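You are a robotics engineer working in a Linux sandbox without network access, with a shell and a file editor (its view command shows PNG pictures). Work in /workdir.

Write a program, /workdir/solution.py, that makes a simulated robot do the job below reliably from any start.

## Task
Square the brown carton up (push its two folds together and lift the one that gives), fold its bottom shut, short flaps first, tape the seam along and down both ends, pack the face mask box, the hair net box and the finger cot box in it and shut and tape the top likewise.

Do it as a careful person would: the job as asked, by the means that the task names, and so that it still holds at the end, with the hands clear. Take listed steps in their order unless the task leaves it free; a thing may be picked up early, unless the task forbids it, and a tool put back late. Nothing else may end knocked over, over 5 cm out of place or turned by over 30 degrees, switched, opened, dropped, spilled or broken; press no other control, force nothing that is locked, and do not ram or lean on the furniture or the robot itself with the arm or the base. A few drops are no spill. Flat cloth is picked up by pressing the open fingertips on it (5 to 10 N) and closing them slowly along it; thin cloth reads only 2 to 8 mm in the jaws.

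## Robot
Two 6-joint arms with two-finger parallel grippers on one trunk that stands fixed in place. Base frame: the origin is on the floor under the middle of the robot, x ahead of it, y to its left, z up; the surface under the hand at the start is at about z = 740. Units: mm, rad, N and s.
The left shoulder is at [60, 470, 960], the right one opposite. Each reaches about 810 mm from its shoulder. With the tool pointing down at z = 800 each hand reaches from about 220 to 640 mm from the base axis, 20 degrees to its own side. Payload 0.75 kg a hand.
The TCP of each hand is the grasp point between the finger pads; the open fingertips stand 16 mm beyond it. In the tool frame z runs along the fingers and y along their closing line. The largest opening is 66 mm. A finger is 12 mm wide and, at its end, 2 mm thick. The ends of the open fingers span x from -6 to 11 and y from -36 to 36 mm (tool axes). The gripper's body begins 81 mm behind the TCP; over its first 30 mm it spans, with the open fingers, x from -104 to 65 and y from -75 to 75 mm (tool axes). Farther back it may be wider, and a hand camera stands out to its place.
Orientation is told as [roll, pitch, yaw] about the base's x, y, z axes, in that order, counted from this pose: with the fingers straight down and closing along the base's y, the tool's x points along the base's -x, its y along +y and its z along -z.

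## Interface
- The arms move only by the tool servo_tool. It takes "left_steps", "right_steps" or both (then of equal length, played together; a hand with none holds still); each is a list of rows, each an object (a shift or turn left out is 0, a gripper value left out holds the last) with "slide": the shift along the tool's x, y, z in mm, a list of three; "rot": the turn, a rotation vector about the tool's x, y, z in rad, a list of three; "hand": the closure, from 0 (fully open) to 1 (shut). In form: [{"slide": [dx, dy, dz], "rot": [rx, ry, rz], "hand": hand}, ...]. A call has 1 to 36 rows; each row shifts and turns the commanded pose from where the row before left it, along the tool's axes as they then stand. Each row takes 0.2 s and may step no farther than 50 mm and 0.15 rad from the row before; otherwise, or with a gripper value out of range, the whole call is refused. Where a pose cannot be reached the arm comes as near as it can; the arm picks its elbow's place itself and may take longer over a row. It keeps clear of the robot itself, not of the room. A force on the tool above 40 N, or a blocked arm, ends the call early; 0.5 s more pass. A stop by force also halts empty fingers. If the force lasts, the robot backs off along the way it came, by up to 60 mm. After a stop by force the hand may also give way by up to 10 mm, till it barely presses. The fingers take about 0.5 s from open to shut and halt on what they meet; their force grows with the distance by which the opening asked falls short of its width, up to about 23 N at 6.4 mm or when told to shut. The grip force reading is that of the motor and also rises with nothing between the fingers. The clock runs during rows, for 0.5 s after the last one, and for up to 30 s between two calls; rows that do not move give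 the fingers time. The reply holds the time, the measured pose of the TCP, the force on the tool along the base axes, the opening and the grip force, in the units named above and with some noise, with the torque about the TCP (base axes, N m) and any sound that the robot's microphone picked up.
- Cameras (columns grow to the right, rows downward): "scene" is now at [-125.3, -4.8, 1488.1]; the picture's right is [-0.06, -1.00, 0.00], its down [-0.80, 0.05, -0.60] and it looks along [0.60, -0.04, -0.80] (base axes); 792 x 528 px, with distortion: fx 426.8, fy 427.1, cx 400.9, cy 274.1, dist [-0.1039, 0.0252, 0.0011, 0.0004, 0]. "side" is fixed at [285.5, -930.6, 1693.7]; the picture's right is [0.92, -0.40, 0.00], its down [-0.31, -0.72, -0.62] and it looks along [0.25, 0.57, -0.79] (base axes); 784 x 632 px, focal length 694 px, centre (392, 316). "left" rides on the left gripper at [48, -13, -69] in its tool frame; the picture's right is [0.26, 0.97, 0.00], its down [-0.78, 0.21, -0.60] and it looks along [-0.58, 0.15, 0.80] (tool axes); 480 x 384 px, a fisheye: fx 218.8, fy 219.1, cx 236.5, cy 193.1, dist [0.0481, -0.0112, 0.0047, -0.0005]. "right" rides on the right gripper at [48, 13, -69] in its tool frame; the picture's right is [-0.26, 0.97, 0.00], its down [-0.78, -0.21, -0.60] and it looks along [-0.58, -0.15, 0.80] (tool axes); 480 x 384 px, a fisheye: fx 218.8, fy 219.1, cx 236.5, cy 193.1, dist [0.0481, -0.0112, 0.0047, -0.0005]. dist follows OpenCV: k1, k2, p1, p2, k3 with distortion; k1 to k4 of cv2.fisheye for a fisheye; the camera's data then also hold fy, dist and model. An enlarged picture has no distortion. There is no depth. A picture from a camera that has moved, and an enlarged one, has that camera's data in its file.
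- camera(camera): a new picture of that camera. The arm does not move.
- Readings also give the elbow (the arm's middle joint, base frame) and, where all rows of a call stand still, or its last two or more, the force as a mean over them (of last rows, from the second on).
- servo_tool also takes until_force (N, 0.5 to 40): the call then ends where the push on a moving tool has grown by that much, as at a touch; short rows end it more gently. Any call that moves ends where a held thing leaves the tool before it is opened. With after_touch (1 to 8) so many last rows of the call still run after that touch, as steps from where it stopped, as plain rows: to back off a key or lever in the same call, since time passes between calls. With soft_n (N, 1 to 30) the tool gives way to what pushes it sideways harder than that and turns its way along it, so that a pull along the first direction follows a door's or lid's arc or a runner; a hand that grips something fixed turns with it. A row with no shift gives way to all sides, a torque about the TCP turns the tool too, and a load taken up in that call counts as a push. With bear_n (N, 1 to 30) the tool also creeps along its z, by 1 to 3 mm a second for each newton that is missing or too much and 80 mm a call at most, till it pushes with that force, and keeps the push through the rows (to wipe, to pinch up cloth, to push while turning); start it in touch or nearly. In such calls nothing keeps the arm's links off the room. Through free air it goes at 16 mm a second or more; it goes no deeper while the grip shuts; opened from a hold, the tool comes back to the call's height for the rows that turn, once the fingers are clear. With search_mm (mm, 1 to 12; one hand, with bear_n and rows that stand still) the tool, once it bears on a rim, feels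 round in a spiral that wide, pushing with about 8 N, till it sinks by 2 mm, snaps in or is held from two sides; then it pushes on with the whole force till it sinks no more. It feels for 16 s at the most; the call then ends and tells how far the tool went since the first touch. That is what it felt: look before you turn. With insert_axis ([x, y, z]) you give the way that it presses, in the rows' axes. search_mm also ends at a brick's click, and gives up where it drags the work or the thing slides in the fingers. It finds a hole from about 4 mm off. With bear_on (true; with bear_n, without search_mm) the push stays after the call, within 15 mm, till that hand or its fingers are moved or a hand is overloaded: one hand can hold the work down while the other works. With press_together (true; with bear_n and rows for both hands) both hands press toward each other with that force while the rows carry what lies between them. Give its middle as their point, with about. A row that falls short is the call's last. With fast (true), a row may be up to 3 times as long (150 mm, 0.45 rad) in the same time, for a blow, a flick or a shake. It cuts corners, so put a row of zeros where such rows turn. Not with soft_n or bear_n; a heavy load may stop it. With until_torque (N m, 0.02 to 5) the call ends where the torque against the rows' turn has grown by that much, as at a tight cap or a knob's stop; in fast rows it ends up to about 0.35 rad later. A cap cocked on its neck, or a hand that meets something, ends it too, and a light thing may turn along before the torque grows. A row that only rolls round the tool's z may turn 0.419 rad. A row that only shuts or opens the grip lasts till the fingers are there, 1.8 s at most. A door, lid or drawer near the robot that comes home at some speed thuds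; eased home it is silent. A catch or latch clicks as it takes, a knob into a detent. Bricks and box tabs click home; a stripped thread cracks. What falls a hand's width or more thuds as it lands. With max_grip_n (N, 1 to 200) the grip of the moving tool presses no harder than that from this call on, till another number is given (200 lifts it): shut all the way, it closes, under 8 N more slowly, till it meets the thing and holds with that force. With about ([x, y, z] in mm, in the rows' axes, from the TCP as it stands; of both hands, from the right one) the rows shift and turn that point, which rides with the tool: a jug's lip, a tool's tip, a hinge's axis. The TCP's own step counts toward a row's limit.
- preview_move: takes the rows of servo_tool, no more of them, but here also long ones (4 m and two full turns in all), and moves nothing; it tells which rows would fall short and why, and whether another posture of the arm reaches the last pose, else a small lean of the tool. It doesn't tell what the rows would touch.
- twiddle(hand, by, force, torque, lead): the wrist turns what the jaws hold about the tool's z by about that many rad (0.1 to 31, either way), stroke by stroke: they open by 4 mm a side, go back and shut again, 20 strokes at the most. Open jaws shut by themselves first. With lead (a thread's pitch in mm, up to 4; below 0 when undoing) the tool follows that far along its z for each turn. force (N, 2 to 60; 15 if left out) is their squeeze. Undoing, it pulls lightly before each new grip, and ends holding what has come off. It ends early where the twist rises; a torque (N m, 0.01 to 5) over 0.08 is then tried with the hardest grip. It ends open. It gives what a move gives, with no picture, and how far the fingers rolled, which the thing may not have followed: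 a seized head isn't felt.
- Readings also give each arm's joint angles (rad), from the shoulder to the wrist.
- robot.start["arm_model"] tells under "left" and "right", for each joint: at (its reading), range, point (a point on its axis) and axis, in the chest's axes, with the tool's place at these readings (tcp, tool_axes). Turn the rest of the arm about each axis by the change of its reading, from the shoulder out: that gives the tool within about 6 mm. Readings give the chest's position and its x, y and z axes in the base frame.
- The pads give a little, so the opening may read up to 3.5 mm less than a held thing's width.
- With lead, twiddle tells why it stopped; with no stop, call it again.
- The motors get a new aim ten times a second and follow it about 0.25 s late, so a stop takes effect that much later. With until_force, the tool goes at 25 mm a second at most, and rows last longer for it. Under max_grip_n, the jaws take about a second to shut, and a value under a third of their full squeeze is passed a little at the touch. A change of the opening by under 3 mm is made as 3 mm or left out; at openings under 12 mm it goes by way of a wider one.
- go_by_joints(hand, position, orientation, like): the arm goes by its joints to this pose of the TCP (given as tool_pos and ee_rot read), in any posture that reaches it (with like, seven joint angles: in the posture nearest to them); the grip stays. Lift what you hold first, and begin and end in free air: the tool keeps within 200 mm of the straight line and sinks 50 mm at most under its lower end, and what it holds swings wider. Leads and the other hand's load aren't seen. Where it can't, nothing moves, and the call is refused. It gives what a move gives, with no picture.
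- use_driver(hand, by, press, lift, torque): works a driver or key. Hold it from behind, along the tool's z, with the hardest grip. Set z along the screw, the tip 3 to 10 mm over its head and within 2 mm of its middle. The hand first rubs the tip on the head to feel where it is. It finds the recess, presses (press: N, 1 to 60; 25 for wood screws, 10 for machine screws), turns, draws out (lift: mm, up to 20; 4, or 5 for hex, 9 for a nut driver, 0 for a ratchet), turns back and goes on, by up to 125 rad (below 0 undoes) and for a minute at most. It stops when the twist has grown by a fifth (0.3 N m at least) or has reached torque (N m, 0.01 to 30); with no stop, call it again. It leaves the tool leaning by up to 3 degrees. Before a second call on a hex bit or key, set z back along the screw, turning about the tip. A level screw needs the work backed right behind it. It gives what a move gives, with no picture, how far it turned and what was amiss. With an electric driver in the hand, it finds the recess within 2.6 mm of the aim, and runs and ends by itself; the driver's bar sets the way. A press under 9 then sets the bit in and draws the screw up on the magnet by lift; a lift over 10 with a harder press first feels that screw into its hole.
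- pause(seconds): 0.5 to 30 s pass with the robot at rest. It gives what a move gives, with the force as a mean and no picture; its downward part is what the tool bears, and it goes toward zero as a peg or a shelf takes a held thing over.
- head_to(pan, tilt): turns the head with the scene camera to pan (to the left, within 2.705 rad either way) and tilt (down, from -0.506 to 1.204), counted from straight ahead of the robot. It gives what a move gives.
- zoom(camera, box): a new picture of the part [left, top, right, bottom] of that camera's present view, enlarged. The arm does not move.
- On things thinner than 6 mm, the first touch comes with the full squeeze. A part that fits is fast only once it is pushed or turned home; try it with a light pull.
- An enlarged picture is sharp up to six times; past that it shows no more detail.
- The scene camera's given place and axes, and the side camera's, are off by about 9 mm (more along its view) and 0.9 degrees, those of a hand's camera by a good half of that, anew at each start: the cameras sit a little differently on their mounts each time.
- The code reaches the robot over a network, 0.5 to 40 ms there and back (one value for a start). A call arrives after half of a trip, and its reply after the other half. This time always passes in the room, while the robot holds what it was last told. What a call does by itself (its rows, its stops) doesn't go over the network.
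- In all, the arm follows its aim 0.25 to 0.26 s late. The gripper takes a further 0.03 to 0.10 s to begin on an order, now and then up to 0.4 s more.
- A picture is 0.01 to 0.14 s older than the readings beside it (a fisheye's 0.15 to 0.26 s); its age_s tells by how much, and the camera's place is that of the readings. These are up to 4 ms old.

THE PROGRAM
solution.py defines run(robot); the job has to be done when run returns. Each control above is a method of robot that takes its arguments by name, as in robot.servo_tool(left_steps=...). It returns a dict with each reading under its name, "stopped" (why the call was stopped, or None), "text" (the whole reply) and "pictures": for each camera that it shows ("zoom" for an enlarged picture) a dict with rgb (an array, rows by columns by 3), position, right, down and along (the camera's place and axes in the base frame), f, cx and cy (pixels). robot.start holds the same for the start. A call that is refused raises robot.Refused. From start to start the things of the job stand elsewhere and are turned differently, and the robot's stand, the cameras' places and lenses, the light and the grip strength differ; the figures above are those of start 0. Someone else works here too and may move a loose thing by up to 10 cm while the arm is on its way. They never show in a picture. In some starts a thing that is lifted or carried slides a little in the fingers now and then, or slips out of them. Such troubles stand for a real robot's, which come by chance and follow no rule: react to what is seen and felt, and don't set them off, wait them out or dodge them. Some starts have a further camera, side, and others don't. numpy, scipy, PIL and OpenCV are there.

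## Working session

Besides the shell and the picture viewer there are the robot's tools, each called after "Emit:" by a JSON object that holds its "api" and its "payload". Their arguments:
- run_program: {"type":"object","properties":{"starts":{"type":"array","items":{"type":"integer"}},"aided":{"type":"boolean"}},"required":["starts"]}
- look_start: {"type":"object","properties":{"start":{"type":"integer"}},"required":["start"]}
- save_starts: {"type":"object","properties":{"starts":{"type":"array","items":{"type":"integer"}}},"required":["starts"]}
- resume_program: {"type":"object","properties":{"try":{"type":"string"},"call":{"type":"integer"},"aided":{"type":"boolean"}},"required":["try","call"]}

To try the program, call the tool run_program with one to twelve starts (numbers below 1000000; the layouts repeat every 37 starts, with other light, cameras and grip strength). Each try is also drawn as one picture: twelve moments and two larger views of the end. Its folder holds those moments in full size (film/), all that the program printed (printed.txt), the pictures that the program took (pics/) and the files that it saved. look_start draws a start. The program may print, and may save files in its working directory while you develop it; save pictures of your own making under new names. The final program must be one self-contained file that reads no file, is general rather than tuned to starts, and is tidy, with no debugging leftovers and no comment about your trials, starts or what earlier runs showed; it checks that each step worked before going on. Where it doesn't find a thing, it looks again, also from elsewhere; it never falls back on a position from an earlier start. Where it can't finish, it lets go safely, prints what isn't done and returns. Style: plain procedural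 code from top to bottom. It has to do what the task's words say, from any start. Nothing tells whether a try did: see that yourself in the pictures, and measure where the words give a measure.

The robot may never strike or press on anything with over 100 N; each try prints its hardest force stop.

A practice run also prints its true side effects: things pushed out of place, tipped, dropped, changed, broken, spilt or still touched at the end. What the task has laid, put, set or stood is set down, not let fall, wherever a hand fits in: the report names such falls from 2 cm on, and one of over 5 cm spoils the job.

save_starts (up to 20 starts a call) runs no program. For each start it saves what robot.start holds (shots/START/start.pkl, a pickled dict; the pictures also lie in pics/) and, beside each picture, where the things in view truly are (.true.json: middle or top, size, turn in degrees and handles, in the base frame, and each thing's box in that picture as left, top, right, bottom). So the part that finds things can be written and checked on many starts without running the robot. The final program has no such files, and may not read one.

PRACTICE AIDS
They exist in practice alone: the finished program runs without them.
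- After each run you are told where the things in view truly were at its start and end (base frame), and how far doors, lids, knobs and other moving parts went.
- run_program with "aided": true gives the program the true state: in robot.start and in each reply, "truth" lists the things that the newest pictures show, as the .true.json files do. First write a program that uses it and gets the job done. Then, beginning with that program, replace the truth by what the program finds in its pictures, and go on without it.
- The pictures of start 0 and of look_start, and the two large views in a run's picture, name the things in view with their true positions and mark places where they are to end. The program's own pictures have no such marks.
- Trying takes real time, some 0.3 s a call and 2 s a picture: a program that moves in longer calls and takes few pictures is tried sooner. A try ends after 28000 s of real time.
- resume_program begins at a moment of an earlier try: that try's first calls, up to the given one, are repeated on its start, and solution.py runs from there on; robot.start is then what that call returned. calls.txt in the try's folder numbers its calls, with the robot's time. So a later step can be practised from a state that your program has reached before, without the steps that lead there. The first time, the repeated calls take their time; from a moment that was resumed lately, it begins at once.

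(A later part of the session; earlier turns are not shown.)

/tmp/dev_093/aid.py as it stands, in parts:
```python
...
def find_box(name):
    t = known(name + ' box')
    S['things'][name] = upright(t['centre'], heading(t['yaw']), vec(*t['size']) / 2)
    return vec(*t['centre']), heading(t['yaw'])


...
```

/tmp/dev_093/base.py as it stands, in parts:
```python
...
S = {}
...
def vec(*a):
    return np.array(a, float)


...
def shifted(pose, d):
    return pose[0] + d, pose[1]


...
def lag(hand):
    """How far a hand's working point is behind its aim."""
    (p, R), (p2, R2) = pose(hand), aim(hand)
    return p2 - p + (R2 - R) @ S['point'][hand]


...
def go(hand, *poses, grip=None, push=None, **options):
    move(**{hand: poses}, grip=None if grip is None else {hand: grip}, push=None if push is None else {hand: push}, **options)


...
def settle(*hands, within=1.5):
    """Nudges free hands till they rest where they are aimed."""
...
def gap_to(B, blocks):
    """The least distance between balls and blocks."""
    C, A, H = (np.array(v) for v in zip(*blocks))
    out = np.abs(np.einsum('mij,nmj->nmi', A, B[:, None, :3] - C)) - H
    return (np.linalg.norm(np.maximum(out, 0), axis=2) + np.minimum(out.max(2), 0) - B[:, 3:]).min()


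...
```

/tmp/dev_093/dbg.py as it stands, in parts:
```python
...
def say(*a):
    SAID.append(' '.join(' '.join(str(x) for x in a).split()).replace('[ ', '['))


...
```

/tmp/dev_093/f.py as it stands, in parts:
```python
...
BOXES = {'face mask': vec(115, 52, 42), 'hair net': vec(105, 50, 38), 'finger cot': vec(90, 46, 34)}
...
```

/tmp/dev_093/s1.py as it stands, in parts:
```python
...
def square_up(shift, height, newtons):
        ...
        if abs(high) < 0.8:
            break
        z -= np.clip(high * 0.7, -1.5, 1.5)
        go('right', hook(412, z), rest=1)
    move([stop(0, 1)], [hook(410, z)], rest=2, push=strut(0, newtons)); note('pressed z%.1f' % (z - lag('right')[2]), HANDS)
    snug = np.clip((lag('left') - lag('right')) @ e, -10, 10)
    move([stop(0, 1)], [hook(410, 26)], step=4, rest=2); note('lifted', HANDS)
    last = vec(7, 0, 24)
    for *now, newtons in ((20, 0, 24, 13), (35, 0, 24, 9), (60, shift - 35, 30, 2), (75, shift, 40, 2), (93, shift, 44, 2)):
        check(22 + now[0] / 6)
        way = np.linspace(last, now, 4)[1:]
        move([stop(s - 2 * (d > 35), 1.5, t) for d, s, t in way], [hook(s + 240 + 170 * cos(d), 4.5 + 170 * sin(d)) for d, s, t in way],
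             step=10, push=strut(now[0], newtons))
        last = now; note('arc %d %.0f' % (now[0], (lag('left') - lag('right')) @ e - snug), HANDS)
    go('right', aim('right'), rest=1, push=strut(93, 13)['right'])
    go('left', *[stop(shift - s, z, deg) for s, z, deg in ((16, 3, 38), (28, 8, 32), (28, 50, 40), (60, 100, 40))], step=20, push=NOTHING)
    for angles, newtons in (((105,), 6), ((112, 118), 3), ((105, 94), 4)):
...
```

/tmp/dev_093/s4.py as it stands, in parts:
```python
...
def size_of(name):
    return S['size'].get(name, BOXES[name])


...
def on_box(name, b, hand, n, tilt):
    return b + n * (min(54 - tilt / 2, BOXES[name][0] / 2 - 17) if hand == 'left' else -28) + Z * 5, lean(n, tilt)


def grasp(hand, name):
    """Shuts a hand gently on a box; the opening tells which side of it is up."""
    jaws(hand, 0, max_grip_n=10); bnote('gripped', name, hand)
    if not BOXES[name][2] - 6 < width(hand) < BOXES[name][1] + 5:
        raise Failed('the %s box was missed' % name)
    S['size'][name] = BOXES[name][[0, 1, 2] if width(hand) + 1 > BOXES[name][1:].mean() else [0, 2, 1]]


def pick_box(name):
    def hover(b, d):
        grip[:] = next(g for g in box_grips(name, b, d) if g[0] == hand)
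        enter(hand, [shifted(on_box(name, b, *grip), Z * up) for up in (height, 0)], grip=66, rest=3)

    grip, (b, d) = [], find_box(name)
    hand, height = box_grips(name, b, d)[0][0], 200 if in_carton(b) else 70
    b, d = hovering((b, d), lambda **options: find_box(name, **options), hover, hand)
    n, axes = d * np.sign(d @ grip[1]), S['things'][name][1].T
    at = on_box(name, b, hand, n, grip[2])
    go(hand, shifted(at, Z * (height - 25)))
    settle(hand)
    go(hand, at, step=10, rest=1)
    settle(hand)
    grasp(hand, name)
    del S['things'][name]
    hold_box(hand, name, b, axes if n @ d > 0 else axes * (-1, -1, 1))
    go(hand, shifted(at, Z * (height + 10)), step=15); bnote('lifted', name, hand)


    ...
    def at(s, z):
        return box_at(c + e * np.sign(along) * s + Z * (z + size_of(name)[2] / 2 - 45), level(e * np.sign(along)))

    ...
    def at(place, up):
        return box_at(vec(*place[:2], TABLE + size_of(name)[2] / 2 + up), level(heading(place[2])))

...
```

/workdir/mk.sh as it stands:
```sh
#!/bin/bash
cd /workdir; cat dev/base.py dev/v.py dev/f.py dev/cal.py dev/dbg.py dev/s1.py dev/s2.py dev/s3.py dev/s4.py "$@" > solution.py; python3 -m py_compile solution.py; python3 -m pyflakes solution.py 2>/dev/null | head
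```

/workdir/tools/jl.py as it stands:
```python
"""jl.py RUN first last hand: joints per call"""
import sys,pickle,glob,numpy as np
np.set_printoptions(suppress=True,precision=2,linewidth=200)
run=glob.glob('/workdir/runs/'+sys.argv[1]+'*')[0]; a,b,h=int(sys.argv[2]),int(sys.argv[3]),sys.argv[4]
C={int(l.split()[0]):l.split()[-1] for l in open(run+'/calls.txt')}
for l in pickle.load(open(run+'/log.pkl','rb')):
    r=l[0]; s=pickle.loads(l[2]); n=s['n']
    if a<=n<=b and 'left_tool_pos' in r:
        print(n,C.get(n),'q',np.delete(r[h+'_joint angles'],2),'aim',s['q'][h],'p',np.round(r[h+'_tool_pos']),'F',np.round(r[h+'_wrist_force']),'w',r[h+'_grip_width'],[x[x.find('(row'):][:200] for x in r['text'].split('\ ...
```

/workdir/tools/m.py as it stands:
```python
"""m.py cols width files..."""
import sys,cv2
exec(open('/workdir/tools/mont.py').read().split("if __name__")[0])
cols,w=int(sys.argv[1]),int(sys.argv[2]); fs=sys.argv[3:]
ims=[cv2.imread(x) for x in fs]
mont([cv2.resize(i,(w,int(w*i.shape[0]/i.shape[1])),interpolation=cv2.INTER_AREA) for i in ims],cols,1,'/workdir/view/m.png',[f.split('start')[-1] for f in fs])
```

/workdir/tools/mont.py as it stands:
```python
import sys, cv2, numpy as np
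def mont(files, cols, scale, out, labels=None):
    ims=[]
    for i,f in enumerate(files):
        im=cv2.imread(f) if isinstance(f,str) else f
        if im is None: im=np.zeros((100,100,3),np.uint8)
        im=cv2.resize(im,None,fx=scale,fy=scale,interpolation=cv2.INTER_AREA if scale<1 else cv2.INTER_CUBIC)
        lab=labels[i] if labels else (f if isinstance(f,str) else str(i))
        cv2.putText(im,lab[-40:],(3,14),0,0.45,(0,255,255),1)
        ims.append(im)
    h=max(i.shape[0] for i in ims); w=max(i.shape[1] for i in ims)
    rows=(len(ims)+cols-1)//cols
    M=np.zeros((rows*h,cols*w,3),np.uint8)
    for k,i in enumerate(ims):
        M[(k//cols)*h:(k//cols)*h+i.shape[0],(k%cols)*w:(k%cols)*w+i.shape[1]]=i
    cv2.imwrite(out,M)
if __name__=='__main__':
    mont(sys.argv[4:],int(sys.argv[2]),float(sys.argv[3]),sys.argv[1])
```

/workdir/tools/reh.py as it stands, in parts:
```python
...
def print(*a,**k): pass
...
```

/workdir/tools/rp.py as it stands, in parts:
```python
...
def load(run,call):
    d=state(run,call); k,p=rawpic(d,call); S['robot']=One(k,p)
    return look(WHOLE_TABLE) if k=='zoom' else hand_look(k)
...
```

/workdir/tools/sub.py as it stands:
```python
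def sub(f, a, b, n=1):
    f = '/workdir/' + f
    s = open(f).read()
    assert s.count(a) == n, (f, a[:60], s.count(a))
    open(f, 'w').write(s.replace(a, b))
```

```bash
cd /workdir && ls runs/093_start63 | tr '\n' ' '; python3 tools/jl.py 093_start63 446 460 left; grep -n "def bnote" -A14 dev/dbg.py; grep SEEN runs/093_start63/notes.txt | grep -E 'box|tray' | head -12
```

```text
calls.txt film film.png log.pkl notes.txt ov_012_carton.jpg ov_049_carton.jpg ov_053_tape.jpg ov_057_face.jpg ov_061_hair.jpg ov_065_finger.jpg ov_066_tray.jpg ov_069_carton.jpg ov_072_carton.jpg ov_084_carton.jpg ov_088_carton.jpg ov_100_carton.jpg ov_102_carton.jpg ov_138_carton.jpg ov_140_tape.jpg ov_142_face.jpg ov_144_hair.jpg ov_146_finger.jpg ov_147_tray.jpg ov_150_carton.jpg ov_152_carton.jpg ov_154_carton.jpg ov_158_carton.jpg ov_195_carton.jpg ov_223_carton.jpg ov_295_carton.jpg ov_297_tape.jpg ov_299_tape.jpg ov_311_gun.jpg ov_314_gun.jpg ov_322_gun.jpg ov_348_gun.jpg ov_361_gun.jpg ov_372_tape.jpg ov_378_carton.jpg ov_379_tape.jpg ov_383_tape.jpg ov_385_tape.jpg ov_393_carton.jpg ov_423_carton.jpg ov_425_face.jpg ov_427_face.jpg ov_443_carton.jpg ov_445_face.jpg ov_447_face.jpg ov_466_held.jpg ov_480_carton.jpg ov_488_held.jpg ov_498_carton.jpg ov_500_hair.jpg ov_502_hair.jpg ov_518_held.jpg ov_534_carton.jpg ov_544_held.jpg ov_554_carton.jpg ov_556_finger.jpg ov_558_finger.jpg ov_574_held.jpg ov_584_carton.jpg ov_591_held.jpg ov_599_carton.jpg ov_671_carton.jpg ov_673_tape.jpg ov_675_tape.jpg ov_685_tape.jpg ov_687_tape.jpg ov_695_gun.jpg ov_698_gun.jpg ov_706_gun.jpg ov_734_gun.jpg ov_745_gun.jpg ov_756_tape.jpg ov_762_carton.jpg ov_763_tape.jpg ov_767_tape.jpg ov_769_tape.jpg pics printed.txt solution.py 446 servo_tool q [ 0.38  0.66  1.62  1.14  1.02 -2.1 ] aim [ 0.38  0.67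  1.62  1.12  1.04 -2.11] p [458. 145. 841.] F [-4.  2.  2.] w 65.8 
448 servo_tool q [ 0.38  0.71  1.62  1.16  1.   -2.15] aim [ 0.38  0.72  1.62  1.15  1.02 -2.16] p [457. 145. 817.] F [-5.  2.  2.] w 65.8 
449 servo_tool q [ 0.38  0.72  1.62  1.17  0.99 -2.16] aim [ 0.38  0.72  1.62  1.15  1.02 -2.16] p [458. 145. 815.] F [-2.  2.  2.] w 65.8 
450 servo_tool q [ 0.38  0.72  1.63  1.17  0.99 -2.16] aim [ 0.38  0.72  1.62  1.15  1.02 -2.16] p [458. 145. 815.] F [ 2. -1.  1.] w 65.8 
451 servo_tool q [ 0.38  0.72  1.63  1.17  0.99 -2.16] aim [ 0.38  0.72  1.62  1.15  1.02 -2.16] p [456. 145. 814.] F [-0.  0. -1.] w 65.8 
452 servo_tool q [ 0.38  0.79  1.6   1.23  0.98 -2.27] aim [ 0.38  0.83  1.6   1.2   0.99 -2.26] p [461. 143. 789.] F [-13.   9.  21.] w 64.1 
453 servo_tool q [ 0.38  0.79  1.6   1.23  0.98 -2.27] aim [ 0.38  0.83  1.6   1.2   0.99 -2.26] p [462. 142. 789.] F [-12.   8.  27.] w 64.3 
454 servo_tool q [ 0.38  0.79  1.6   1.23  0.97 -2.27] aim [ 0.38  0.83  1.6   1.2   0.99 -2.26] p [463. 141. 789.] F [-13.   8.  33.] w 64.3 
455 servo_tool q [ 0.38  0.79  1.59  1.22  0.97 -2.25] aim [ 0.38  0.83  1.6   1.2   0.99 -2.26] p [464. 141. 789.] F [-12.   6.  33.] w 64.6 
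456 servo_tool q [ 0.38  0.79  1.59  1.22  0.97 -2.25] aim [ 0.38  0.83  1.6   1.2   0.99 -2.26] p [464. 140. 788.] F [-4.  2. 34.] w 65.0 
457 servo_tool q [ 0.39  0.79  1.59  1.23  0.95 -2.25] aim [ 0.38  0.83  1.6   1.2   0.99 -2.26] p [466. 139. 788.] F [ 2. -3. 31.] w 51.4 
458 servo_tool q [ 0.38  0.65  1.63  1.12  1.03 -2.08] aim [ 0.38  0.64  1.62  1.11  1.05 -2.08] p [453. 147. 842.] F [-1. -0. -3.] w 51.1 
459 servo_tool q [ 0.76  0.28  1.56  0.54  0.9  -1.06] aim [ 0.77  0.27  1.55  0.51  0.91 -1.06] p [376.  58. 990.] F [ 0.  0. -3.] w 51.1 
460 servo_tool q [ 0.76  0.27  1.56  0.53  0.89 -1.05] aim [ 0.77  0.27  1.55  0.51  0.91 -1.06] p [377.  58. 992.] F [ 1. -1. -3.] w 51.1 
231:def bnote(tag, name, hand):
232-    t = truth(name + ' box')
233-    out = tag
234-    if t:
235-        p, R = pose(hand)
236-        out += ' b%s in%s' % (vec(*t['centre']).astype(int), (R.T @ (t['centre'] - p)).round().astype(int))
237-    try:
238-        out += ' ' + short()[:28]
239-    except Exception:
240-        pass
241-    say(S['n'], ' '.join(out.split()), 'F%s w%.0f' % (force(hand).round().astype(int), width(hand)))
242-
243-
244-def true_gun():
245-    t = truth('red tape gun')
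57 SEEN face mask box wide [426 105 -85 3 0 0] bad0.02 d0.7 err[-0. 3.]
61 SEEN hair net box wide [513 111 95 4 0 0] bad0.25 d0.9 err[-0. 3.]
65 SEEN finger cot box wide [599 118 -85 4 0 0] bad0.10 d1.0 err[-0. 3.]
66 SEEN tray [511 116 93] bad0.34 d4.4
142 SEEN face mask box [426 105 -85 3 0 0] bad0.02 d0.7 err[-0. 3.]
144 SEEN hair net box [513 112 95 4 0 0] bad0.28 d0.9 err[-0. 4.]
146 SEEN finger cot box [599 118 -85 4 0 0] bad0.06 d1.0 err[-0. 3.]
147 SEEN tray [511 114 93] bad0.39 d2.8
425 SEEN face mask box [444 121 -101 3 0 0] bad0.01 d0.7 err[1. 3.]
427 SEEN face mask box left [444 120 -100 4 0 0] bad0.06 d0.6 err[1. 2.]
445 SEEN face mask box [447 120 -102 3 0 0] bad0.01 d0.7 err[1. 3.]
447 SEEN face mask box left [447 119 -102 4 0 0] bad0.05 d0.6 err[1. 2.]
```

```bash
cd /workdir && python3 tools/m.py 3 520 runs/093_start63/ov_147_tray.jpg runs/093_start63/ov_425_face.jpg runs/093_start63/ov_447_face.jpg && python3 - <<'E'
import pickle
L=pickle.load(open('/workdir/runs/093_start63/log.pkl','rb'))
last=None
for l in L:
    r=l[0]; s=pickle.loads(l[2])
    for t in (r.get('truth') or (l[1] if isinstance(l[1],list) else []) or []):
        if 'face mask' in t.get('name',''):
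            c=tuple(round(x) for x in t['centre'])
            if c!=last: print(s['n'],c,t.get('turn')); last=c
    if s['n']>430: break
E
```

```text
1 (426, 102, 765) None
170 (426, 90, 785) None
171 (431, 57, 803) None
172 (431, 53, 805) None
173 (432, 53, 805) None
174 (443, 118, 765) None
```

```bash
cd /workdir && sed -n 20,48p runs/093_start63/notes.txt | cut -c1-230; python3 tools/jl.py 093_start63 160 178 left
```

```text
138 SEEN carton [375 -228 -98 -1] bad0.02 d0.3 c[374 -231 748] yaw-98 sh2 B-/-0/-/0 T-/-/-/0
138 CAL 30 / 30 rms0.43 scene [-13.8 1. 2.5 0.8 0.3 1. ] L [0. 0.2 -0.4 -1.1 1.4 -0.2] R [0.5 -0.3 0.2 -0.3 -1. -1.4]
140 SEEN tape gun [436 -493 -11] bad0.30 d0.6 err[6. 3.]
142 SEEN face mask box [426 105 -85 3 0 0] bad0.02 d0.7 err[-0. 3.]
144 SEEN hair net box [513 112 95 4 0 0] bad0.28 d0.9 err[-0. 4.]
146 SEEN finger cot box [599 118 -85 4 0 0] bad0.06 d1.0 err[-0. 3.]
147 SEEN tray [511 114 93] bad0.39 d2.8
148 PLAN work [375 -195 -65] cost0.01 [1 1 1]
150 SEEN carton [375 -227 -98 0] bad0.02 d0.3 c[374 -231 748] yaw-98 sh2 B-/-0/-/0 T-/-/-/0
150 PLAN square [370 -225 -96 85] cost0.19 [1. 0.4 0.5 0.4 0.9 1. 1. 0.8]
150 PLAN gun [400 -540 0] cost0.04 [1. 1. 1. 1.]
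150 MARK 1
152 SEEN carton [375 -227 -98 0] bad0.02 d0.3 c[374 -231 748] yaw-98 sh2 B-/-0/-/0 T-/-/-/0
152 PLAN square [370 -225 -96 85] cost0.19 [1. 0.4 0.5 0.4 0.9 1. 1. 0.8]
154 SEEN carton [375 -227 -98 0] bad0.02 d0.2 c[374 -231 748] yaw-98 sh2 B-/-0/-/0 T-/-/-/0
158 SEEN carton [375 -227 -98 0] bad0.02 d0.2 c[374 -230 747] yaw-98 sh2 B0/-0/-0/0 T0/-/0/0
161 touch 0.8 c[374 -230 747] yaw-98 sh2 B0/-0/-0/0 T0/-/0/0
166 pressed z10.8 c[374 -230 747] yaw-97 sh2 B0/-0/0/0 T0/-/0/0 | l p[405 -18 757] e[-2 -2 1] r0.3 F[2 15 0] w0 | r p[356 -402 773] e[2 -1 1] r0.3 F[-6 -16 2] w66
167 lifted c[375 -229 754] yaw-97 sh7 B0/-0/0/0 T0/-/0/0 | l p[404 -18 756] e[-3 -2 1] r0.4 F[2 14 1] w0 | r p[356 -401 788] e[2 0 0] r0.2 F[-1 -15 -3] w66
168 arc 20 1 c[373 -226 771] yaw-98 sh19 B0/-0/0/0 T0/-/0/0 | l p[405 -19 757] e[-2 -3 1] r0.8 F[5 7 0] w0 | r p[353 -393 822] e[-2 -2 -3] r0.8 F[-1 -11 -2] w66
169 arc 35 3 c[374 -217 791] yaw-98 sh34 B0/-0/0/0 T0/-/0/0 | l p[404 -18 756] e[-3 -2 0] r0.6 F[1 6 -1] w0 | r p[355 -374 861] e[-3 -3 -3] r0.8 F[0 -6 -2] w66
170 arc 60 11 c[376 -238 820] yaw-98 sh56 B0/-0/0/0 T0/-/0/0 | l p[406 -59 761] e[6 3 5] r0.6 F[-4 7 8] w0 | r p[359 -372 912] e[0 -6 -2] r0.7 F[0 -4 -1] w66
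171 arc 75 7 c[371 -253 828] yaw-98 sh74 B0/-0/0/0 T0/-/0/0 | l p[394 -95 758] e[-2 -1 4] r0.9 F[-2 5 5] w0 | r p[359 -366 929] e[-1 -6 -2] r0.6 F[-1 -2 -3] w66
172 arc 93 5 c[374 -226 829] yaw-97 sh91 B0/-0/0/0 T0/-/0/0 | l p[393 -94 753] e[-3 0 0] r0.7 F[1 -2 -2] w0 | r p[366 -312 936] e[0 -4 -1] r0.5 F[-5 -3 2] w66
175 over c[377 -207 826] yaw-97 sh104 B0/-0/0/0 T0/-/0/0
176 over c[380 -189 820] yaw-97 sh117 B0/-0/0/0 T0/-/0/0
177 over c[375 -222 828] yaw-98 sh94 B0/-0/0/0 T0/-/0/0
184 locked c[395 -233 829] yaw-107 sh92 B76/-0/0/-1 T0/-/0/0 | l p[337 -149 852] e[12 5 2] r1.2 F[-6 9 2] w0 | r p[368 -313 936] e[0 -8 -1] r0.6 F[2 -3 13] w66
187 free c[392 -236 829] yaw-107 sh84 B37/-0/-2/-1 T0/-/0/0
160 servo_tool q [0.83 0.84 1.19 0.43 0.85 0.47] aim [0.83 0.84 1.18 0.42 0.88 0.46] p [410.  -7. 803.] F [-4.  4.  1.] w 0.0 
161 servo_tool q [0.83 0.84 1.19 0.43 0.85 0.47] aim [0.83 0.84 1.18 0.42 0.88 0.46] p [410.  -8. 803.] F [-4.  3.  1.] w 0.0 
162 servo_tool q [0.83 0.86 1.21 0.45 0.81 0.44] aim [0.83 0.88 1.2  0.43 0.84 0.44] p [410.  -8. 786.] F [ 2. -0.  2.] w 0.0 
163 servo_tool q [0.83 0.91 1.2  0.46 0.79 0.43] aim [0.83 0.92 1.18 0.45 0.81 0.42] p [410.  -8. 766.] F [-4.  5.  2.] w 0.0 
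164 servo_tool q [0.83 0.92 1.19 0.47 0.78 0.42] aim [0.83 0.93 1.17 0.45 0.81 0.42] p [410.  -8. 758.] F [-5.  5.  2.] w 0.0 
165 servo_tool q [0.84 0.94 1.15 0.46 0.79 0.45] aim [0.85 0.95 1.13 0.43 0.83 0.45] p [409. -16. 757.] F [-5.  7.  3.] w 0.0 
166 servo_tool q [0.85 0.95 1.13 0.45 0.8  0.46] aim [0.85 0.95 1.13 0.43 0.83 0.45] p [406. -21. 759.] F [ 2. 15.  0.] w 0.0 
167 servo_tool q [0.85 0.95 1.13 0.45 0.81 0.46] aim [0.85 0.95 1.13 0.43 0.83 0.45] p [406. -21. 759.] F [ 2. 14.  1.] w 0.0 
168 servo_tool q [0.85 0.95 1.13 0.45 0.8  0.45] aim [0.85 0.95 1.13 0.43 0.83 0.45] p [407. -22. 759.] F [ 5.  7. -0.] w 0.0 
169 servo_tool q [0.85 0.95 1.13 0.45 0.8  0.45] aim [0.85 0.95 1.13 0.43 0.83 0.45] p [405. -21. 758.] F [ 1.  6. -1.] w 0.0 
170 servo_tool q [0.88 1.03 0.99 0.54 0.79 0.44] aim [0.89 1.05 0.98 0.53 0.82 0.44] p [408. -63. 764.] F [-4.  7.  8.] w 0.0 
171 servo_tool q [0.89 1.09 0.95 0.78 0.72 0.26] aim [0.89 1.1  0.94 0.77 0.74 0.27] p [398. -97. 761.] F [-2.  5.  5.] w 0.0 
172 servo_tool q [0.88 1.09 1.   0.93 0.68 0.13] aim [0.88 1.09 0.99 0.92 0.7  0.12] p [397. -95. 755.] F [ 1. -2. -2.] w 0.0 
173 servo_tool q [0.88 1.09 1.01 0.93 0.68 0.12] aim [0.88 1.09 0.99 0.92 0.7  0.12] p [397. -95. 755.] F [ 2. -3. -2.] w 0.0 
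174 servo_tool q [0.81 0.78 1.24 0.78 0.78 0.23] aim [0.81 0.78 1.23 0.76 0.81 0.22] p [404. -40. 849.] F [ 6. -6. -2.] w 0.0 
175 servo_tool q [0.81 0.78 1.25 0.78 0.78 0.23] aim [0.81 0.78 1.23 0.76 0.81 0.22] p [404. -39. 848.] F [ 5. -6. -3.] w 0.0 
176 servo_tool q [0.81 0.78 1.25 0.78 0.78 0.23] aim [0.81 0.78 1.23 0.76 0.81 0.22] p [406. -37. 848.] F [ 5. -4. -3.] w 0.0 
177 servo_tool q [0.81 0.78 1.25 0.78 0.78 0.23] aim [0.81 0.78 1.23 0.76 0.81 0.22] p [406. -36. 849.] F [ 4. -4. -2.] w 0.0 
178 servo_tool q [0.81 0.78 1.25 0.78 0.78 0.23] aim [0.81 0.78 1.23 0.76 0.81 0.22] p [406. -36. 849.] F [ 4. -4. -2.] w 0.0 
```

View /workdir/view/m.png

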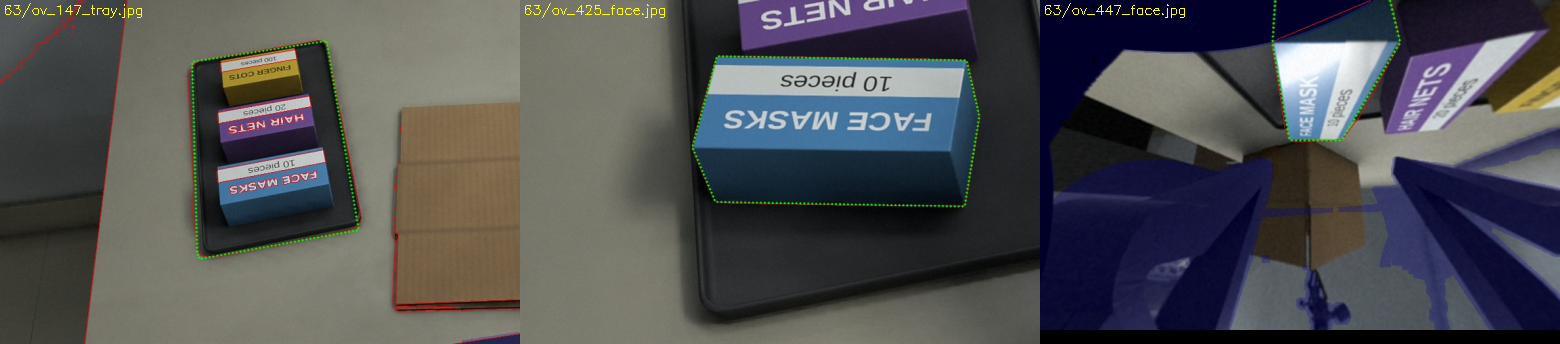

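```bash
cd /workdir && cat > tools/moved.py <<'E'
"""moved.py RUNGLOB: things that move while no hand is near"""
import sys,pickle,glob,numpy as np
for run in sorted(sum((glob.glob('/workdir/runs/'+g+'*') for g in sys.argv[1:]),[])):
    try: L=pickle.load(open(run+'/log.pkl','rb'))
    except Exception as e: continue
    last={}; out=[]; near={}
    marks=[int(l.split()[0]) for l in open(run+'/notes.txt') if ' MARK ' in l]
    for l in L:
        r=l[0]; n=pickle.loads(l[2])['n']
        T=r.get('truth') or (l[1] if isinstance(l[1],list) else []) or []
        for t in T:
            nm=t.get('name',''); 
            if 'centre' not in t and 'top' not in t: continue
            c=np.array(t.get('centre',t.get('top')),float)
            d=min(np.linalg.norm(np.array(r[h+'_tool_pos'])-c) for h in ('left','right')) if 'left_tool_pos' in r else 999
            if nm in last and np.linalg.norm(c-last[nm][0])>6:
                stage=sum(n>=m for m in marks)-1
                if ('box' in nm and stage<6) or 'tray' in nm or (min(d,last[nm][1])>260 and 'box' not in nm):
                    out.append('%s@%d(s%d) %s d%d'%(nm[:14],n,stage,(c-last[nm][0]).round().astype(int),d))
            if nm not in last or np.linalg.norm(c-last[nm][0])>6: last[nm]=[c,d]
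            else: last[nm][1]=d
    if out: print(run[-12:],'; '.join(out[:6]),len(out))
E
python3 tools/moved.py 087 092 093
```

```text
/087_start16 brown carton r@123(s0) [-98 -47   0] d999; brown carton r@183(s2) [-2  5 84] d999; brown carton r@183(s2) [-3 -9 83] d999; brown carton b@221(s3) [-15  24   0] d261 4
s/087_start2 brown carton r@114(s0) [69 22  0] d999; brown carton r@190(s2) [-12  24  84] d297; brown carton r@341(s4) [ 4 -5 -1] d264 3
/087_start38 face mask box@72(s0) [13 14  0] d181; hair net box@72(s0) [9 8 0] d197; order tray@72(s0) [9 8 0] d198; brown carton r@78(s0) [-102   23    0] d999; brown carton r@105(s0) [-67  35   0] d999; brown carton r@137(s0) [-160  -83    0] d999 10
s/087_start4 brown carton r@102(s0) [-108   66    0] d999; brown carton r@102(s0) [-106   50    0] d999; brown carton r@169(s2) [-9 22 84] d999; brown carton r@169(s2) [-7 11 83] d999; brown carton r@327(s4) [ 5 -3 -2] d266; brown carton r@692(s10) [ 1 -7  0] d382 6
/087_start48 brown carton r@703(s10) [-7 -5  0] d376 1
s/087_start6 brown carton r@327(s4) [ 4 -6 -1] d261 1
s/087_start7 brown carton r@355(s4) [ 4 -5  0] d261; brown carton r@370(s4) [ 4 -6  0] d382 2
s/087_start9 brown carton r@78(s0) [54 27  0] d999; brown carton r@105(s0) [54 28  0] d999; brown carton r@105(s0) [54 27  0] d999; brown carton r@168(s2) [-3 28 84] d999; brown carton r@168(s2) [-4 12 83] d999 5
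/092_start55 brown carton r@365(s4) [ 1 -6  0] d264 1
/092_start59 brown carton r@182(s2) [-22   2  83] d999; brown carton r@182(s2) [-19  25  84] d999; brown carton r@182(s2) [-16  48  84] d999 3
/092_start61 brown carton r@131(s0) [38 50  0] d999; brown carton r@193(s2) [-11  26  83] d999 2
/092_start64 brown carton r@192(s2) [-33 -43  83] d999; brown carton r@350(s4) [ 5 -4  0] d286; brown carton r@353(s4) [-1  6 -1] d281 3
/092_start65 brown carton r@120(s0) [42 61  0] d999; brown carton r@192(s2) [-12  28  84] d999; brown carton b@232(s3) [-12  18  -1] d277 3
/092_start66 brown carton r@113(s0) [ 37 -19   0] d999; brown carton r@113(s0) [ 37 -21   0] d999; brown carton r@181(s2) [ 4 19 84] d999 3
/092_start69 brown carton r@197(s2) [-4  2 84] d999; brown carton r@197(s2) [ -4 -11  84] d999; brown carton r@733(s10) [-2 -6  0] d363 3
/092_start70 brown carton r@257(s3) [6 2 0] d261; brown carton b@257(s3) [ 6 -2 -1] d294; brown carton r@383(s4) [ 5  0 -6] d378 3
/092_start71 brown carton r@129(s0) [79  2  0] d999; brown carton r@129(s0) [ 79 -16   0] d999; brown carton r@194(s2) [-8 22 84] d999; brown carton r@194(s2) [-7 11 83] d999 4
/093_start40 brown carton r@123(s0) [194  63   0] d999 1
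/093_start42 face mask box@169(s1) [ 0 -7 14] d158; face mask box@170(s1) [  2 -30  23] d168; face mask box@173(s1) [ -3  57 -37] d181 3
/093_start45 hair net box@136(s1) [-27  15   0] d135 1
/093_start47 face mask box@92(s0) [1 7 0] d137; face mask box@188(s1) [ 0 11  0] d156; brown carton r@210(s2) [-14  20  84] d999 3
/093_start49 brown carton r@375(s4) [ 5 -2 -3] d262; brown carton r@738(s10) [-3 -6  0] d261 2
/093_start54 face mask box@89(s0) [21  6  0] d144; hair net box@89(s0) [14  5  0] d195; finger cot box@89(s0) [7 4 0] d264; order tray@89(s0) [14  5  0] d196; brown carton r@122(s0) [-115    7    0] d999; face mask box@163(s1) [ 3 12  0] d191 12
/093_start63 face mask box@170(s1) [  0 -12  20] d155; face mask box@171(s1) [  5 -33  18] d163; face mask box@174(s1) [ 12  61 -38] d182; brown carton r@194(s2) [-5 -3 86] d999; brown carton r@194(s2) [ -8 -19  85] d999; brown carton r@742(s10) [-3 -6  0] d265 6
/093_start68 brown carton r@192(s2) [-6 29 84] d999; brown carton r@192(s2) [-7 17 83] d999; brown carton r@708(s10) [-6 -1 -1] d366 3
/093_start73 brown carton r@128(s0) [92 42  0] d999; brown carton r@128(s0) [93 28  0] d999; brown carton r@200(s2) [-9 30 84] d999; brown carton r@200(s2) [-8 19 83] d999 4
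```

```bash
cd /workdir && grep -E '^(1[0-4][0-9]|5[0-9]|6[0-9]) ' runs/093_start45/notes.txt | cut -c1-200 | head -40; python3 tools/jl.py 093_start45 133 138 left; echo; grep -E 'PLAN square|box' runs/093_start42/notes.txt | head -14; python3 tools/jl.py 093_start42 168 170 left
```

```text
52 SEEN tape gun wide [474 -475 0] bad0.34 d0.6 err[4. 5.]
56 SEEN face mask box wide [575 133 87 3 0 0] bad0.01 d0.8 err[3. 5.]
60 SEEN hair net box wide [487 138 -93 3 0 0] bad0.01 d0.7 err[3. 5.]
64 SEEN finger cot box wide [401 143 87 3 0 0] bad0.02 d0.7 err[3. 5.]
65 SEEN tray [484 141 -95] bad0.38 d3.3
66 PLAN work [375 -195 -65] cost0.01 [1 1 1]
68 SEEN carton [411 -187 -96 0] bad0.01 d0.2 c[409 -192 748] yaw-96 sh2 B-/-0/-/0 T-/-0/-/-
68 PLAN square [390 -195 -96 85] cost0.18 [1. 0.8 0.6 1. 1. 1. 1. 0.6]
119 SEEN carton [395 -194 -96 0] bad0.02 d0.2 c[393 -199 748] yaw-96 sh2 B-/-0/-/0 T-/-0/-/0
119 CAL 30 / 30 rms0.52 scene [8.9 2.1 -21.6 -0.3 0.2 0.1] L [-0.5 -0.3 1.3 0.3 -0.4 0.2] R [-0. 0.2 -0.7 1.5 -0.1 1.2]
121 SEEN tape gun [475 -475 0] bad0.36 d0.6 err[4. 5.]
123 SEEN face mask box [575 132 87 3 0 0] bad0.01 d0.8 err[3. 4.]
125 SEEN hair net box [487 138 -93 3 0 0] bad0.01 d0.7 err[3. 5.]
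127 SEEN finger cot box [401 143 87 3 0 0] bad0.02 d0.7 err[3. 5.]
128 SEEN tray [484 141 -94] bad0.37 d3.6
129 PLAN work [375 -195 -65] cost0.01 [1 1 1]
131 SEEN carton [395 -194 -96 0] bad0.01 d0.2 c[393 -199 748] yaw-96 sh2 B-/-0/-/0 T-/-0/-/0
131 PLAN square [395 -194 -96 85] cost0.05 [1. 0.9 0.6 1. 1. 1. 1. 0.6]
131 PLAN gun [420 -560 0] cost0.07 [1. 1. 1. 1.]
131 MARK 1
133 SEEN carton [395 -194 -96 0] bad0.02 d0.2 c[393 -199 748] yaw-96 sh2 B-/-0/-/0 T-/-0/-/0
133 PLAN square [395 -194 -96 85] cost0.05 [1. 0.9 0.6 1. 1. 1. 1. 0.6]
135 SEEN carton [395 -194 -96 0] bad0.02 d0.2 c[393 -199 748] yaw-96 sh2 B-/-0/-/0 T-/-0/-/0
139 SEEN carton [395 -194 -96 0] bad0.02 d0.2 c[393 -198 747] yaw-96 sh2 B0/-0/-/0 T0/-0/-/0
142 touch 1.7 c[393 -198 747] yaw-96 sh2 B0/-0/-/0 T0/-0/-/0
147 pressed z9.7 c[393 -196 747] yaw-96 sh2 B0/-0/-/0 T0/-0/-/0 | l p[418 15 757] e[-2 -3 1] r0.4 F[-1 17 1] w0 | r p[379 -367 773] e[0 1 0] r0.4 F[-6 -14 2] w66
148 lifted c[393 -196 753] yaw-96 sh7 B0/-0/-/0 T0/-0/-/0 | l p[418 15 757] e[-2 -3 1] r0.6 F[-1 16 2] w0 | r p[377 -366 786] e[-2 2 -3] r0.9 F[-3 -14 -3] w66
149 arc 20 2 c[393 -193 772] yaw-96 sh19 B0/-0/-/0 T0/-0/0/0 | l p[418 14 757] e[-2 -4 1] r0.8 F[-1 12 0] w0 | r p[377 -359 821] e[-3 -1 -4] r0.8 F[-2 -10 -2] w66
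136 servo_tool q [0.78 0.79 1.28 0.44 0.85 0.4 ] aim [0.77 0.79 1.3  0.44 0.84 0.4 ] p [421.  24. 805.] F [-6.  5.  2.] w 0.0 
137 servo_tool q [0.78 0.79 1.28 0.44 0.85 0.4 ] aim [0.77 0.79 1.3  0.44 0.84 0.4 ] p [422.  23. 805.] F [-5.  4.  1.] w 0.0 

55 SEEN face mask box wide [389 60 -87 3 0 0] bad0.02 d0.6 err[-3. 6.]
59 SEEN hair net box wide [476 65 -87 3 0 0] bad0.02 d0.8 err[-4. 7.]
63 SEEN finger cot box wide [562 70 93 4 0 0] bad0.02 d0.8 err[-4. 8.]
67 PLAN square [410 -270 -80 85] cost0.30 [1. 1. 0.5 1. 1. 0.4 1. 1. ]
80 PLAN square [410 -270 -80 85] cost0.28 [1. 1. 0.5 1. 1. 0.4 1. 1. ]
96 PLAN square [413 -269 -79 85] cost0.12 [1. 1. 0.5 1. 1. 0.4 1. 1. ]
139 SEEN face mask box [388 60 -87 4 0 0] bad0.02 d0.6 err[-4. 6.]
141 SEEN hair net box [476 65 -87 4 0 0] bad0.02 d0.7 err[-4. 7.]
143 SEEN finger cot box [562 69 93 4 0 0] bad0.02 d0.9 err[-4. 7.]
147 PLAN square [412 -270 -80 85] cost0.12 [1. 1. 0.5 1. 1. 0.4 1. 1. ]
149 PLAN square [412 -270 -80 85] cost0.12 [1. 1. 0.5 1. 1. 0.4 1. 1. ]
433 SEEN face mask box [387 79 -90 3 0 0] bad0.02 d0.6 err[-4. 5.]
435 SEEN face mask box left [388 78 -90 4 0 0] bad0.05 d0.5 err[-3. 4.]
485 SEEN hair net box [476 65 -87 4 0 0] bad0.02 d0.7 err[-4. 6.]
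168 servo_tool q [1.   0.96 1.12 0.24 0.66 0.99] aim [0.98 0.96 1.12 0.26 0.69 1.  ] p [373. -69. 758.] F [-0.  5.  0.] w 0.0 
169 servo_tool q [1.01 1.07 0.91 0.28 0.67 0.99] aim [1.   1.08 0.91 0.3  0.69 0.99] p [ 383. -110.  761.] F [-6. 11.  5.] w 0.0 
170 servo_tool q [1.02 1.13 0.85 0.47 0.51 0.83] aim [1.   1.14 0.85 0.49 0.54 0.84] p [ 385. -146.  762.] F [-6.  7.  7.] w 0.0 
```

```bash
cd /workdir && sed -n 1,32p runs/087_start38/notes.txt | cut -c1-160; python3 tools/jl.py 087_start38 68 76 right;  python3 tools/jl.py 093_start54 83 92 left
```

```text
0 MARK 0
10 SEEN carton wide [439 -279 -42 -5] bad0.08 d0.6 c[446 -296 747] yaw-41 sh2 B0/-/0/0 T-/-/-/-
44 SEEN carton [439 -279 -42 -6] bad0.06 d0.6 c[446 -296 747] yaw-41 sh2 B0/-/0/0 T-/-/-/-
44 CAL 15 / 15 rms0.38 scene [3.3 -5.5 -14.4 -0.9 -0.2 -0. ] L [1.3 0.1 0.3 -2.6 -0.9 2.7] R [0. -0.1 -0. -0.3 2.6 0.8]
48 SEEN tape gun wide [407 -586 -19] bad0.29 d0.7 err[-4. -1.]
52 SEEN face mask box wide [477 40 54 4 0 0] bad0.02 d0.7 err[-5. 0.]
56 SEEN hair net box wide [407 93 53 3 0 0] bad0.02 d0.7 err[-4. 1.]
60 SEEN finger cot box wide [337 144 54 4 0 0] bad0.23 d0.6 err[-5. 1.]
61 SEEN tray [402 97 54] bad0.22 d4.5
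62 PLAN work [365 -195 -65] cost0.00 [1 1 1]
64 SEEN carton [438 -294 -41 0] bad0.02 d0.4 c[446 -296 747] yaw-41 sh2 B0/-/0/0 T-/-/-/-
64 PLAN square [350 -255 -96 85] cost0.33 [1. 0.6 0.6 1. 1. 1. 1. 1. ]
68 SEEN carton [438 -295 -41 0] bad0.06 d0.4 c[446 -296 747] yaw-41 sh2 B0/-/0/0 T0/-/0/0
78 SEEN carton [429 -282 -77 1] bad0.02 d0.4 c[435 -282 748] yaw-77 sh2 B-/-0/-/0 T-/-/-/0
78 PLAN square [350 -255 -96 85] cost0.28 [1. 0.6 0.6 1. 1. 1. 1. 1. ]
81 SEEN carton [429 -282 -77 0] bad0.02 d0.5 c[435 -282 747] yaw-77 sh2 B0/-0/0/0 T0/-/0/0
92 SEEN carton [357 -256 -69 0] bad0.03 d0.5 c[363 -257 747] yaw-69 sh2 B-/-/-/0 T-/-/-/0
92 PLAN square [350 -255 -96 85] cost0.27 [1. 0.6 0.6 1. 1. 1. 1. 1. ]
96 SEEN carton [358 -256 -69 0] bad0.03 d0.6 c[362 -257 747] yaw-69 sh2 B0/-/0/0 T0/-/0/0
106 SEEN carton [354 -259 -97 0] bad0.09 d0.3 c[360 -260 749] yaw-97 sh2 B-/0/-/0 T-/-/-/0
106 PLAN square [354 -259 -97 65] cost0.09 [1. 1. 0.5 1. 1. 1. 1. 1. ]
108 SEEN carton [354 -259 -98 0] bad0.09 d0.3 c[360 -260 749] yaw-97 sh2 B-/0/-/0 T-/-/-/0
142 SEEN carton [354 -259 -97 0] bad0.08 d0.3 c[360 -260 749] yaw-97 sh2 B-/0/-/0 T-/-/-/0
142 CAL 30 / 30 rms0.43 scene [-0.1 -5.8 -18.5 -0.8 -0.5 -0.2] L [1.3 0.2 0.2 -2.7 -0.9 2.5] R [-0. -0.1 -0.1 -0.3 2.6 0.9]
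144 SEEN tape gun [405 -585 -19] bad0.30 d0.6 err[-5. 0.]
146 SEEN face mask box [491 53 57 4 0 0] bad0.02 d0.7 err[-4. -1.]
148 SEEN hair net box [417 101 57 3 0 0] bad0.02 d0.7 err[-3. 1.]
150 SEEN finger cot box [345 147 57 3 0 0] bad0.02 d0.6 err[-2. 1.]
151 SEEN tray [413 104 58] bad0.13 d4.0
152 PLAN work [365 -195 -65] cost0.00 [1 1 1]
154 SEEN carton [354 -259 -98 0] bad0.08 d0.3 c[360 -260 749] yaw-97 sh2 B-/0/-/0 T-/-/-/0
154 PLAN square [350 -270 -96 65] cost0.24 [1. 1. 0.7 1. 1. 1. 1. 1. ]
69 servo_tool q [ 0.18  0.7   1.48  0.    0.92 -0.02] aim [ 0.19  0.71  1.47 -0.    0.96  0.  ] p [ 546. -378.  780.] F [ 1. -0.  2.] w 0.0 
70 servo_tool q [ 0.18  0.72  1.48  0.    0.89 -0.02] aim [ 0.19  0.74  1.47 -0.    0.93  0.  ] p [ 545. -379.  769.] F [-6. -1. 17.] w 0.0 
71 servo_tool q [ 0.18  0.72  1.48  0.    0.9  -0.02] aim [ 0.19  0.74  1.47 -0.    0.93  0.  ] p [ 545. -379.  768.] F [-7. -1. 16.] w 0.0 
72 servo_tool q [ 0.16  0.52  1.88  0.01  0.68 -0.01] aim [ 0.16  0.53  1.89  0.    0.72 -0.  ] p [ 469. -402.  769.] F [7. 2. 7.] w 0.0 
73 servo_tool q [ 0.16  0.52  1.88  0.01  0.7  -0.01] aim [ 0.16  0.51  1.89 -0.    0.74  0.  ] p [ 464. -402.  768.] F [ 5.  2. -2.] w 0.0 
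74 servo_tool q [ 0.16  0.4   1.87  0.01  0.84 -0.02] aim [ 0.16  0.39  1.87 -0.    0.89 -0.  ] p [ 462. -403.  820.] F [-0. -0. -3.] w 0.0 
75 servo_tool q [ 0.16  0.4   1.87  0.01  0.84 -0.02] aim [ 0.16  0.39  1.87 -0.    0.89 -0.  ] p [ 463. -403.  822.] F [ 1.  0. -3.] w 0.0 
76 servo_tool q [-0.31 -0.2   1.75  0.01  1.55 -0.02] aim [-0.31 -0.21  1.74  0.    1.6  -0.  ] p [ 353. -562. 1070.] F [-0.  0. -3.] w 0.0 
83 servo_tool q [ 1.14  1.13  0.49 -0.02  1.24  0.04] aim [ 1.12  1.15  0.5  -0.    1.17  0.  ] p [ 335. -120.  824.] F [-1.  2.  1.] w 0.0 
86 servo_tool q [ 1.14  1.15  0.59 -0.02  1.11  0.04] aim [ 1.12  1.16  0.61  0.    1.03 -0.  ] p [ 335. -121.  787.] F [ 0. -2.  1.] w 0.0 
87 servo_tool q [ 1.14  1.13  0.69 -0.02  1.01  0.04] aim [ 1.12  1.15  0.67  0.    0.95 -0.  ] p [ 334. -118.  769.] F [ 2. -4.  8.] w 0.0 
88 servo_tool q [ 1.14  1.13  0.69 -0.02  1.01  0.04] aim [ 1.12  1.15  0.67  0.    0.95 -0.  ] p [ 334. -118.  769.] F [ 0. -5.  8.] w 0.0 
89 servo_tool q [ 1.1   1.14  0.67 -0.03  0.99  0.04] aim [ 1.09  1.16  0.67 -0.    0.93  0.  ] p [ 359. -111.  769.] F [-5.  7.  6.] w 0.0 
90 servo_tool q [ 1.1   1.15  0.64 -0.02  1.03  0.04] aim [ 1.09  1.16  0.64 -0.    0.97  0.  ] p [ 359. -111.  774.] F [-2.  3.  1.] w 0.0 
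91 servo_tool q [ 1.1   1.18  0.42 -0.02  1.26  0.04] aim [ 1.09  1.14  0.48 -0.    1.18  0.  ] p [ 360. -111.  819.] F [ 0. -1. -2.] w 0.0 
92 servo_tool q [-0.29 -0.21  1.74 -0.03  1.67  0.04] aim [-0.31 -0.21  1.74  0.    1.6  -0.  ] p [ 331.  556. 1081.] F [4. 1. 2.] w 0.0 
```

```bash
cd /workdir && grep -E 'hair|finger|grip' runs/093_start45/notes.txt | cut -c1-160 | tail -22; python3 - <<'E'
import pickle
L=pickle.load(open('/workdir/runs/093_start45/log.pkl','rb'))
for l in L:
    r=l[0]; s=pickle.loads(l[2])
    if 134<=s['n']<=138:
        for t in (r.get('truth') or (l[1] if isinstance(l[1],list) else []) or []):
            if 'box' in t.get('name',''): print(s['n'],{k:v for k,v in t.items() if k in('name','centre','yaw','turn_deg','yaw_deg')})
E
```

```text
grips [-9. -9. 0.7 -9. 0.8 -9. 0.9 -9. ]
grips [-9. -9. 0.7 -9. 0.8 -9. 0.9 -9. ]
408 gripped b[575 128 765] in[-18 1 29] c[373 -196 792] yaw-67 sh8 F[-10 2 3] w51
418 gripped b[375 45 959] in[23 1 10] c[373 -196 792] yaw-67 sh8 F[-2 -2 1] w51
442 SEEN hair net box [460 152 -95 4 0 0] bad0.38 d0.8 err[3. 4.]
grips [-9. -9. 0.1 1. 0.3 1. 0.3 1. ]
grips [-9. -9. 0.1 1. 0.3 1. 0.3 1. ]
444 SEEN hair net box left [458 152 -93 4 0 0] bad0.19 d1.4 err[1. 4.]
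452 gripped b[458 147 763] in[-17 2 24] c[374 -196 792] yaw-67 sh8 F[2 0 1] w49
459 HELD hair net [-2 0 -3 0 -1 -1] bad0.06 err[0. 3. -2.]
464 gripped b[374 42 969] in[24 -1 0] c[374 -196 792] yaw-67 sh8 F[0 1 0] w49
475 HELD hair net [100] bad0.00 err[-1. 4. 20.]
487 SEEN finger cot box [396 139 90 3 0 0] bad0.02 d0.7 err[3. 5.]
grips [-9. -9. 1. 0.2 1. 0.2 1. 0.2]
grips [-9. -9. 1. 0.2 1. 0.2 1. 0.2]
491 SEEN finger cot box left [394 139 90 4 0 0] bad0.21 d1.7 err[1. 5.]
496 gripped b[396 134 761] in[-16 1 29] c[374 -196 792] yaw-67 sh8 F[-1 1 1] w46
505 HELD finger cot [-3 2 -2 0 1 -2] bad0.14 err[-0. 4. -1.]
510 gripped b[375 42 969] in[24 0 2] c[374 -196 792] yaw-67 sh8 F[-2 -4 0] w45
523 HELD finger cot [100] bad0.00 err[3. 3. 18.]
613 gripped c[376 -198 792] yaw-67 sh88 B90/90/90/90 T90/90/90/90 | r p[298 -586 777] e[-1 1 -1] r0.4 F[1 -1 2] w22
624 gripped c[376 -198 792] yaw-67 sh88 B90/90/90/90 T90/90/90/90 | r p[326 -585 777] e[-1 0 -1] r0.1 F[2 1 2] w22
134 {'name': 'face mask box', 'centre': [572.0, 128.0, 765.0], 'yaw': -93.0}
134 {'name': 'hair net box', 'centre': [484.0, 133.0, 763.0], 'yaw': -93.0}
134 {'name': 'finger cot box', 'centre': [398.0, 138.0, 761.0], 'yaw': -93.0}
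135 {'name': 'face mask box', 'centre': [572.0, 128.0, 765.0], 'yaw': -93.0}
135 {'name': 'hair net box', 'centre': [484.0, 133.0, 763.0], 'yaw': -93.0}
135 {'name': 'finger cot box', 'centre': [398.0, 138.0, 761.0], 'yaw': -93.0}
136 {'name': 'face mask box', 'centre': [572.0, 128.0, 765.0], 'yaw': -93.0}
136 {'name': 'hair net box', 'centre': [457.0, 148.0, 763.0], 'yaw': -95.0}
136 {'name': 'finger cot box', 'centre': [398.0, 138.0, 761.0], 'yaw': -93.0}
137 {'name': 'face mask box', 'centre': [572.0, 128.0, 765.0], 'yaw': -93.0}
137 {'name': 'hair net box', 'centre': [457.0, 148.0, 763.0], 'yaw': -95.0}
137 {'name': 'finger cot box', 'centre': [398.0, 138.0, 761.0], 'yaw': -93.0}
138 {'name': 'face mask box', 'centre': [572.0, 128.0, 765.0], 'yaw': -93.0}
138 {'name': 'hair net box', 'centre': [457.0, 148.0, 763.0], 'yaw': -95.0}
138 {'name': 'finger cot box', 'centre': [398.0, 138.0, 761.0], 'yaw': -93.0}
```

```bash
cd /workdir && python3 - <<'E'
exec(open('/workdir/tools/sub.py').read())
sub('dev/s1.py',"(60, shift - 35, 30, 2), (75, shift, 40, 2), (93, shift, 44, 2)","(60, shift - 30, 24, 2), (75, shift, 32, 2), (93, shift, 44, 2)")
sub('dev/s4.py','''def grasp(hand, name):''','''def off_neighbours(name, at):
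    """A pose for gripping a box, moved as far along the closing line as it takes to keep the fingertips off the other boxes."""
    def room(mm):
        tips = vec(*[(*at[0] + at[1] @ vec(x, mm + y, 12), 0) for x in (-6, 11) for y in (-35, 35)])
        return min(6, gap_to(tips, others)) - abs(mm) / 10

    others, play = [S['things'][other] for other in BOXES if other != name and other in S['things']], 30 - size_of(name)[1] / 2
    return shifted(at, at[1][:, 1] * max(np.linspace(-play, play, 9), key=room)) if others else at


def grasp(hand, name):''')
sub('dev/s4.py','''    grip, (b, d) = [], find_box(name)
''','''    for other in BOXES:
        if other != name and other in S['things']:
            find_box(other)
    grip, (b, d) = [], find_box(name)
''')
sub('dev/s4.py','''    at = on_box(name, b, hand, n, grip[2])
''','''    at = off_neighbours(name, on_box(name, b, hand, n, grip[2])); say('aside', np.round(at[0] - on_box(name, b, hand, n, grip[2])[0]))
''')
sub('dev/s4.py','''    go(hand, at, step=10, rest=1)
    settle(hand)
    grasp(hand, name)''','''    go(hand, at, step=10, rest=1)
    if lag(hand)[2] > -10:
        settle(hand)
    grasp(hand, name)''')
E
grep -n "def hover(c, e)" -A3 dev/s1.py; grep -n "S\['things'\]\[name\]" dev/*.py | grep -v _v | head
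```

```text
181:    def hover(c, e):
182-        for h in HANDS:
183-            enter(h, squaring_poses(h, c - e * 205, e, shift), grip=0)
184-
dev/aid.py:33:    S['things'][name] = upright(t['centre'], heading(t['yaw']), vec(*t['size']) / 2)
dev/f.py:191:    S['things'][name] = box_block(name, *x)
dev/f.py:192:    return S['things'][name][0], heading(x[2])
dev/s3.py:121:                del S['things'][name]
dev/s4.py:113:    n, axes = d * np.sign(d @ grip[1]), S['things'][name][1].T
dev/s4.py:121:    del S['things'][name]
```

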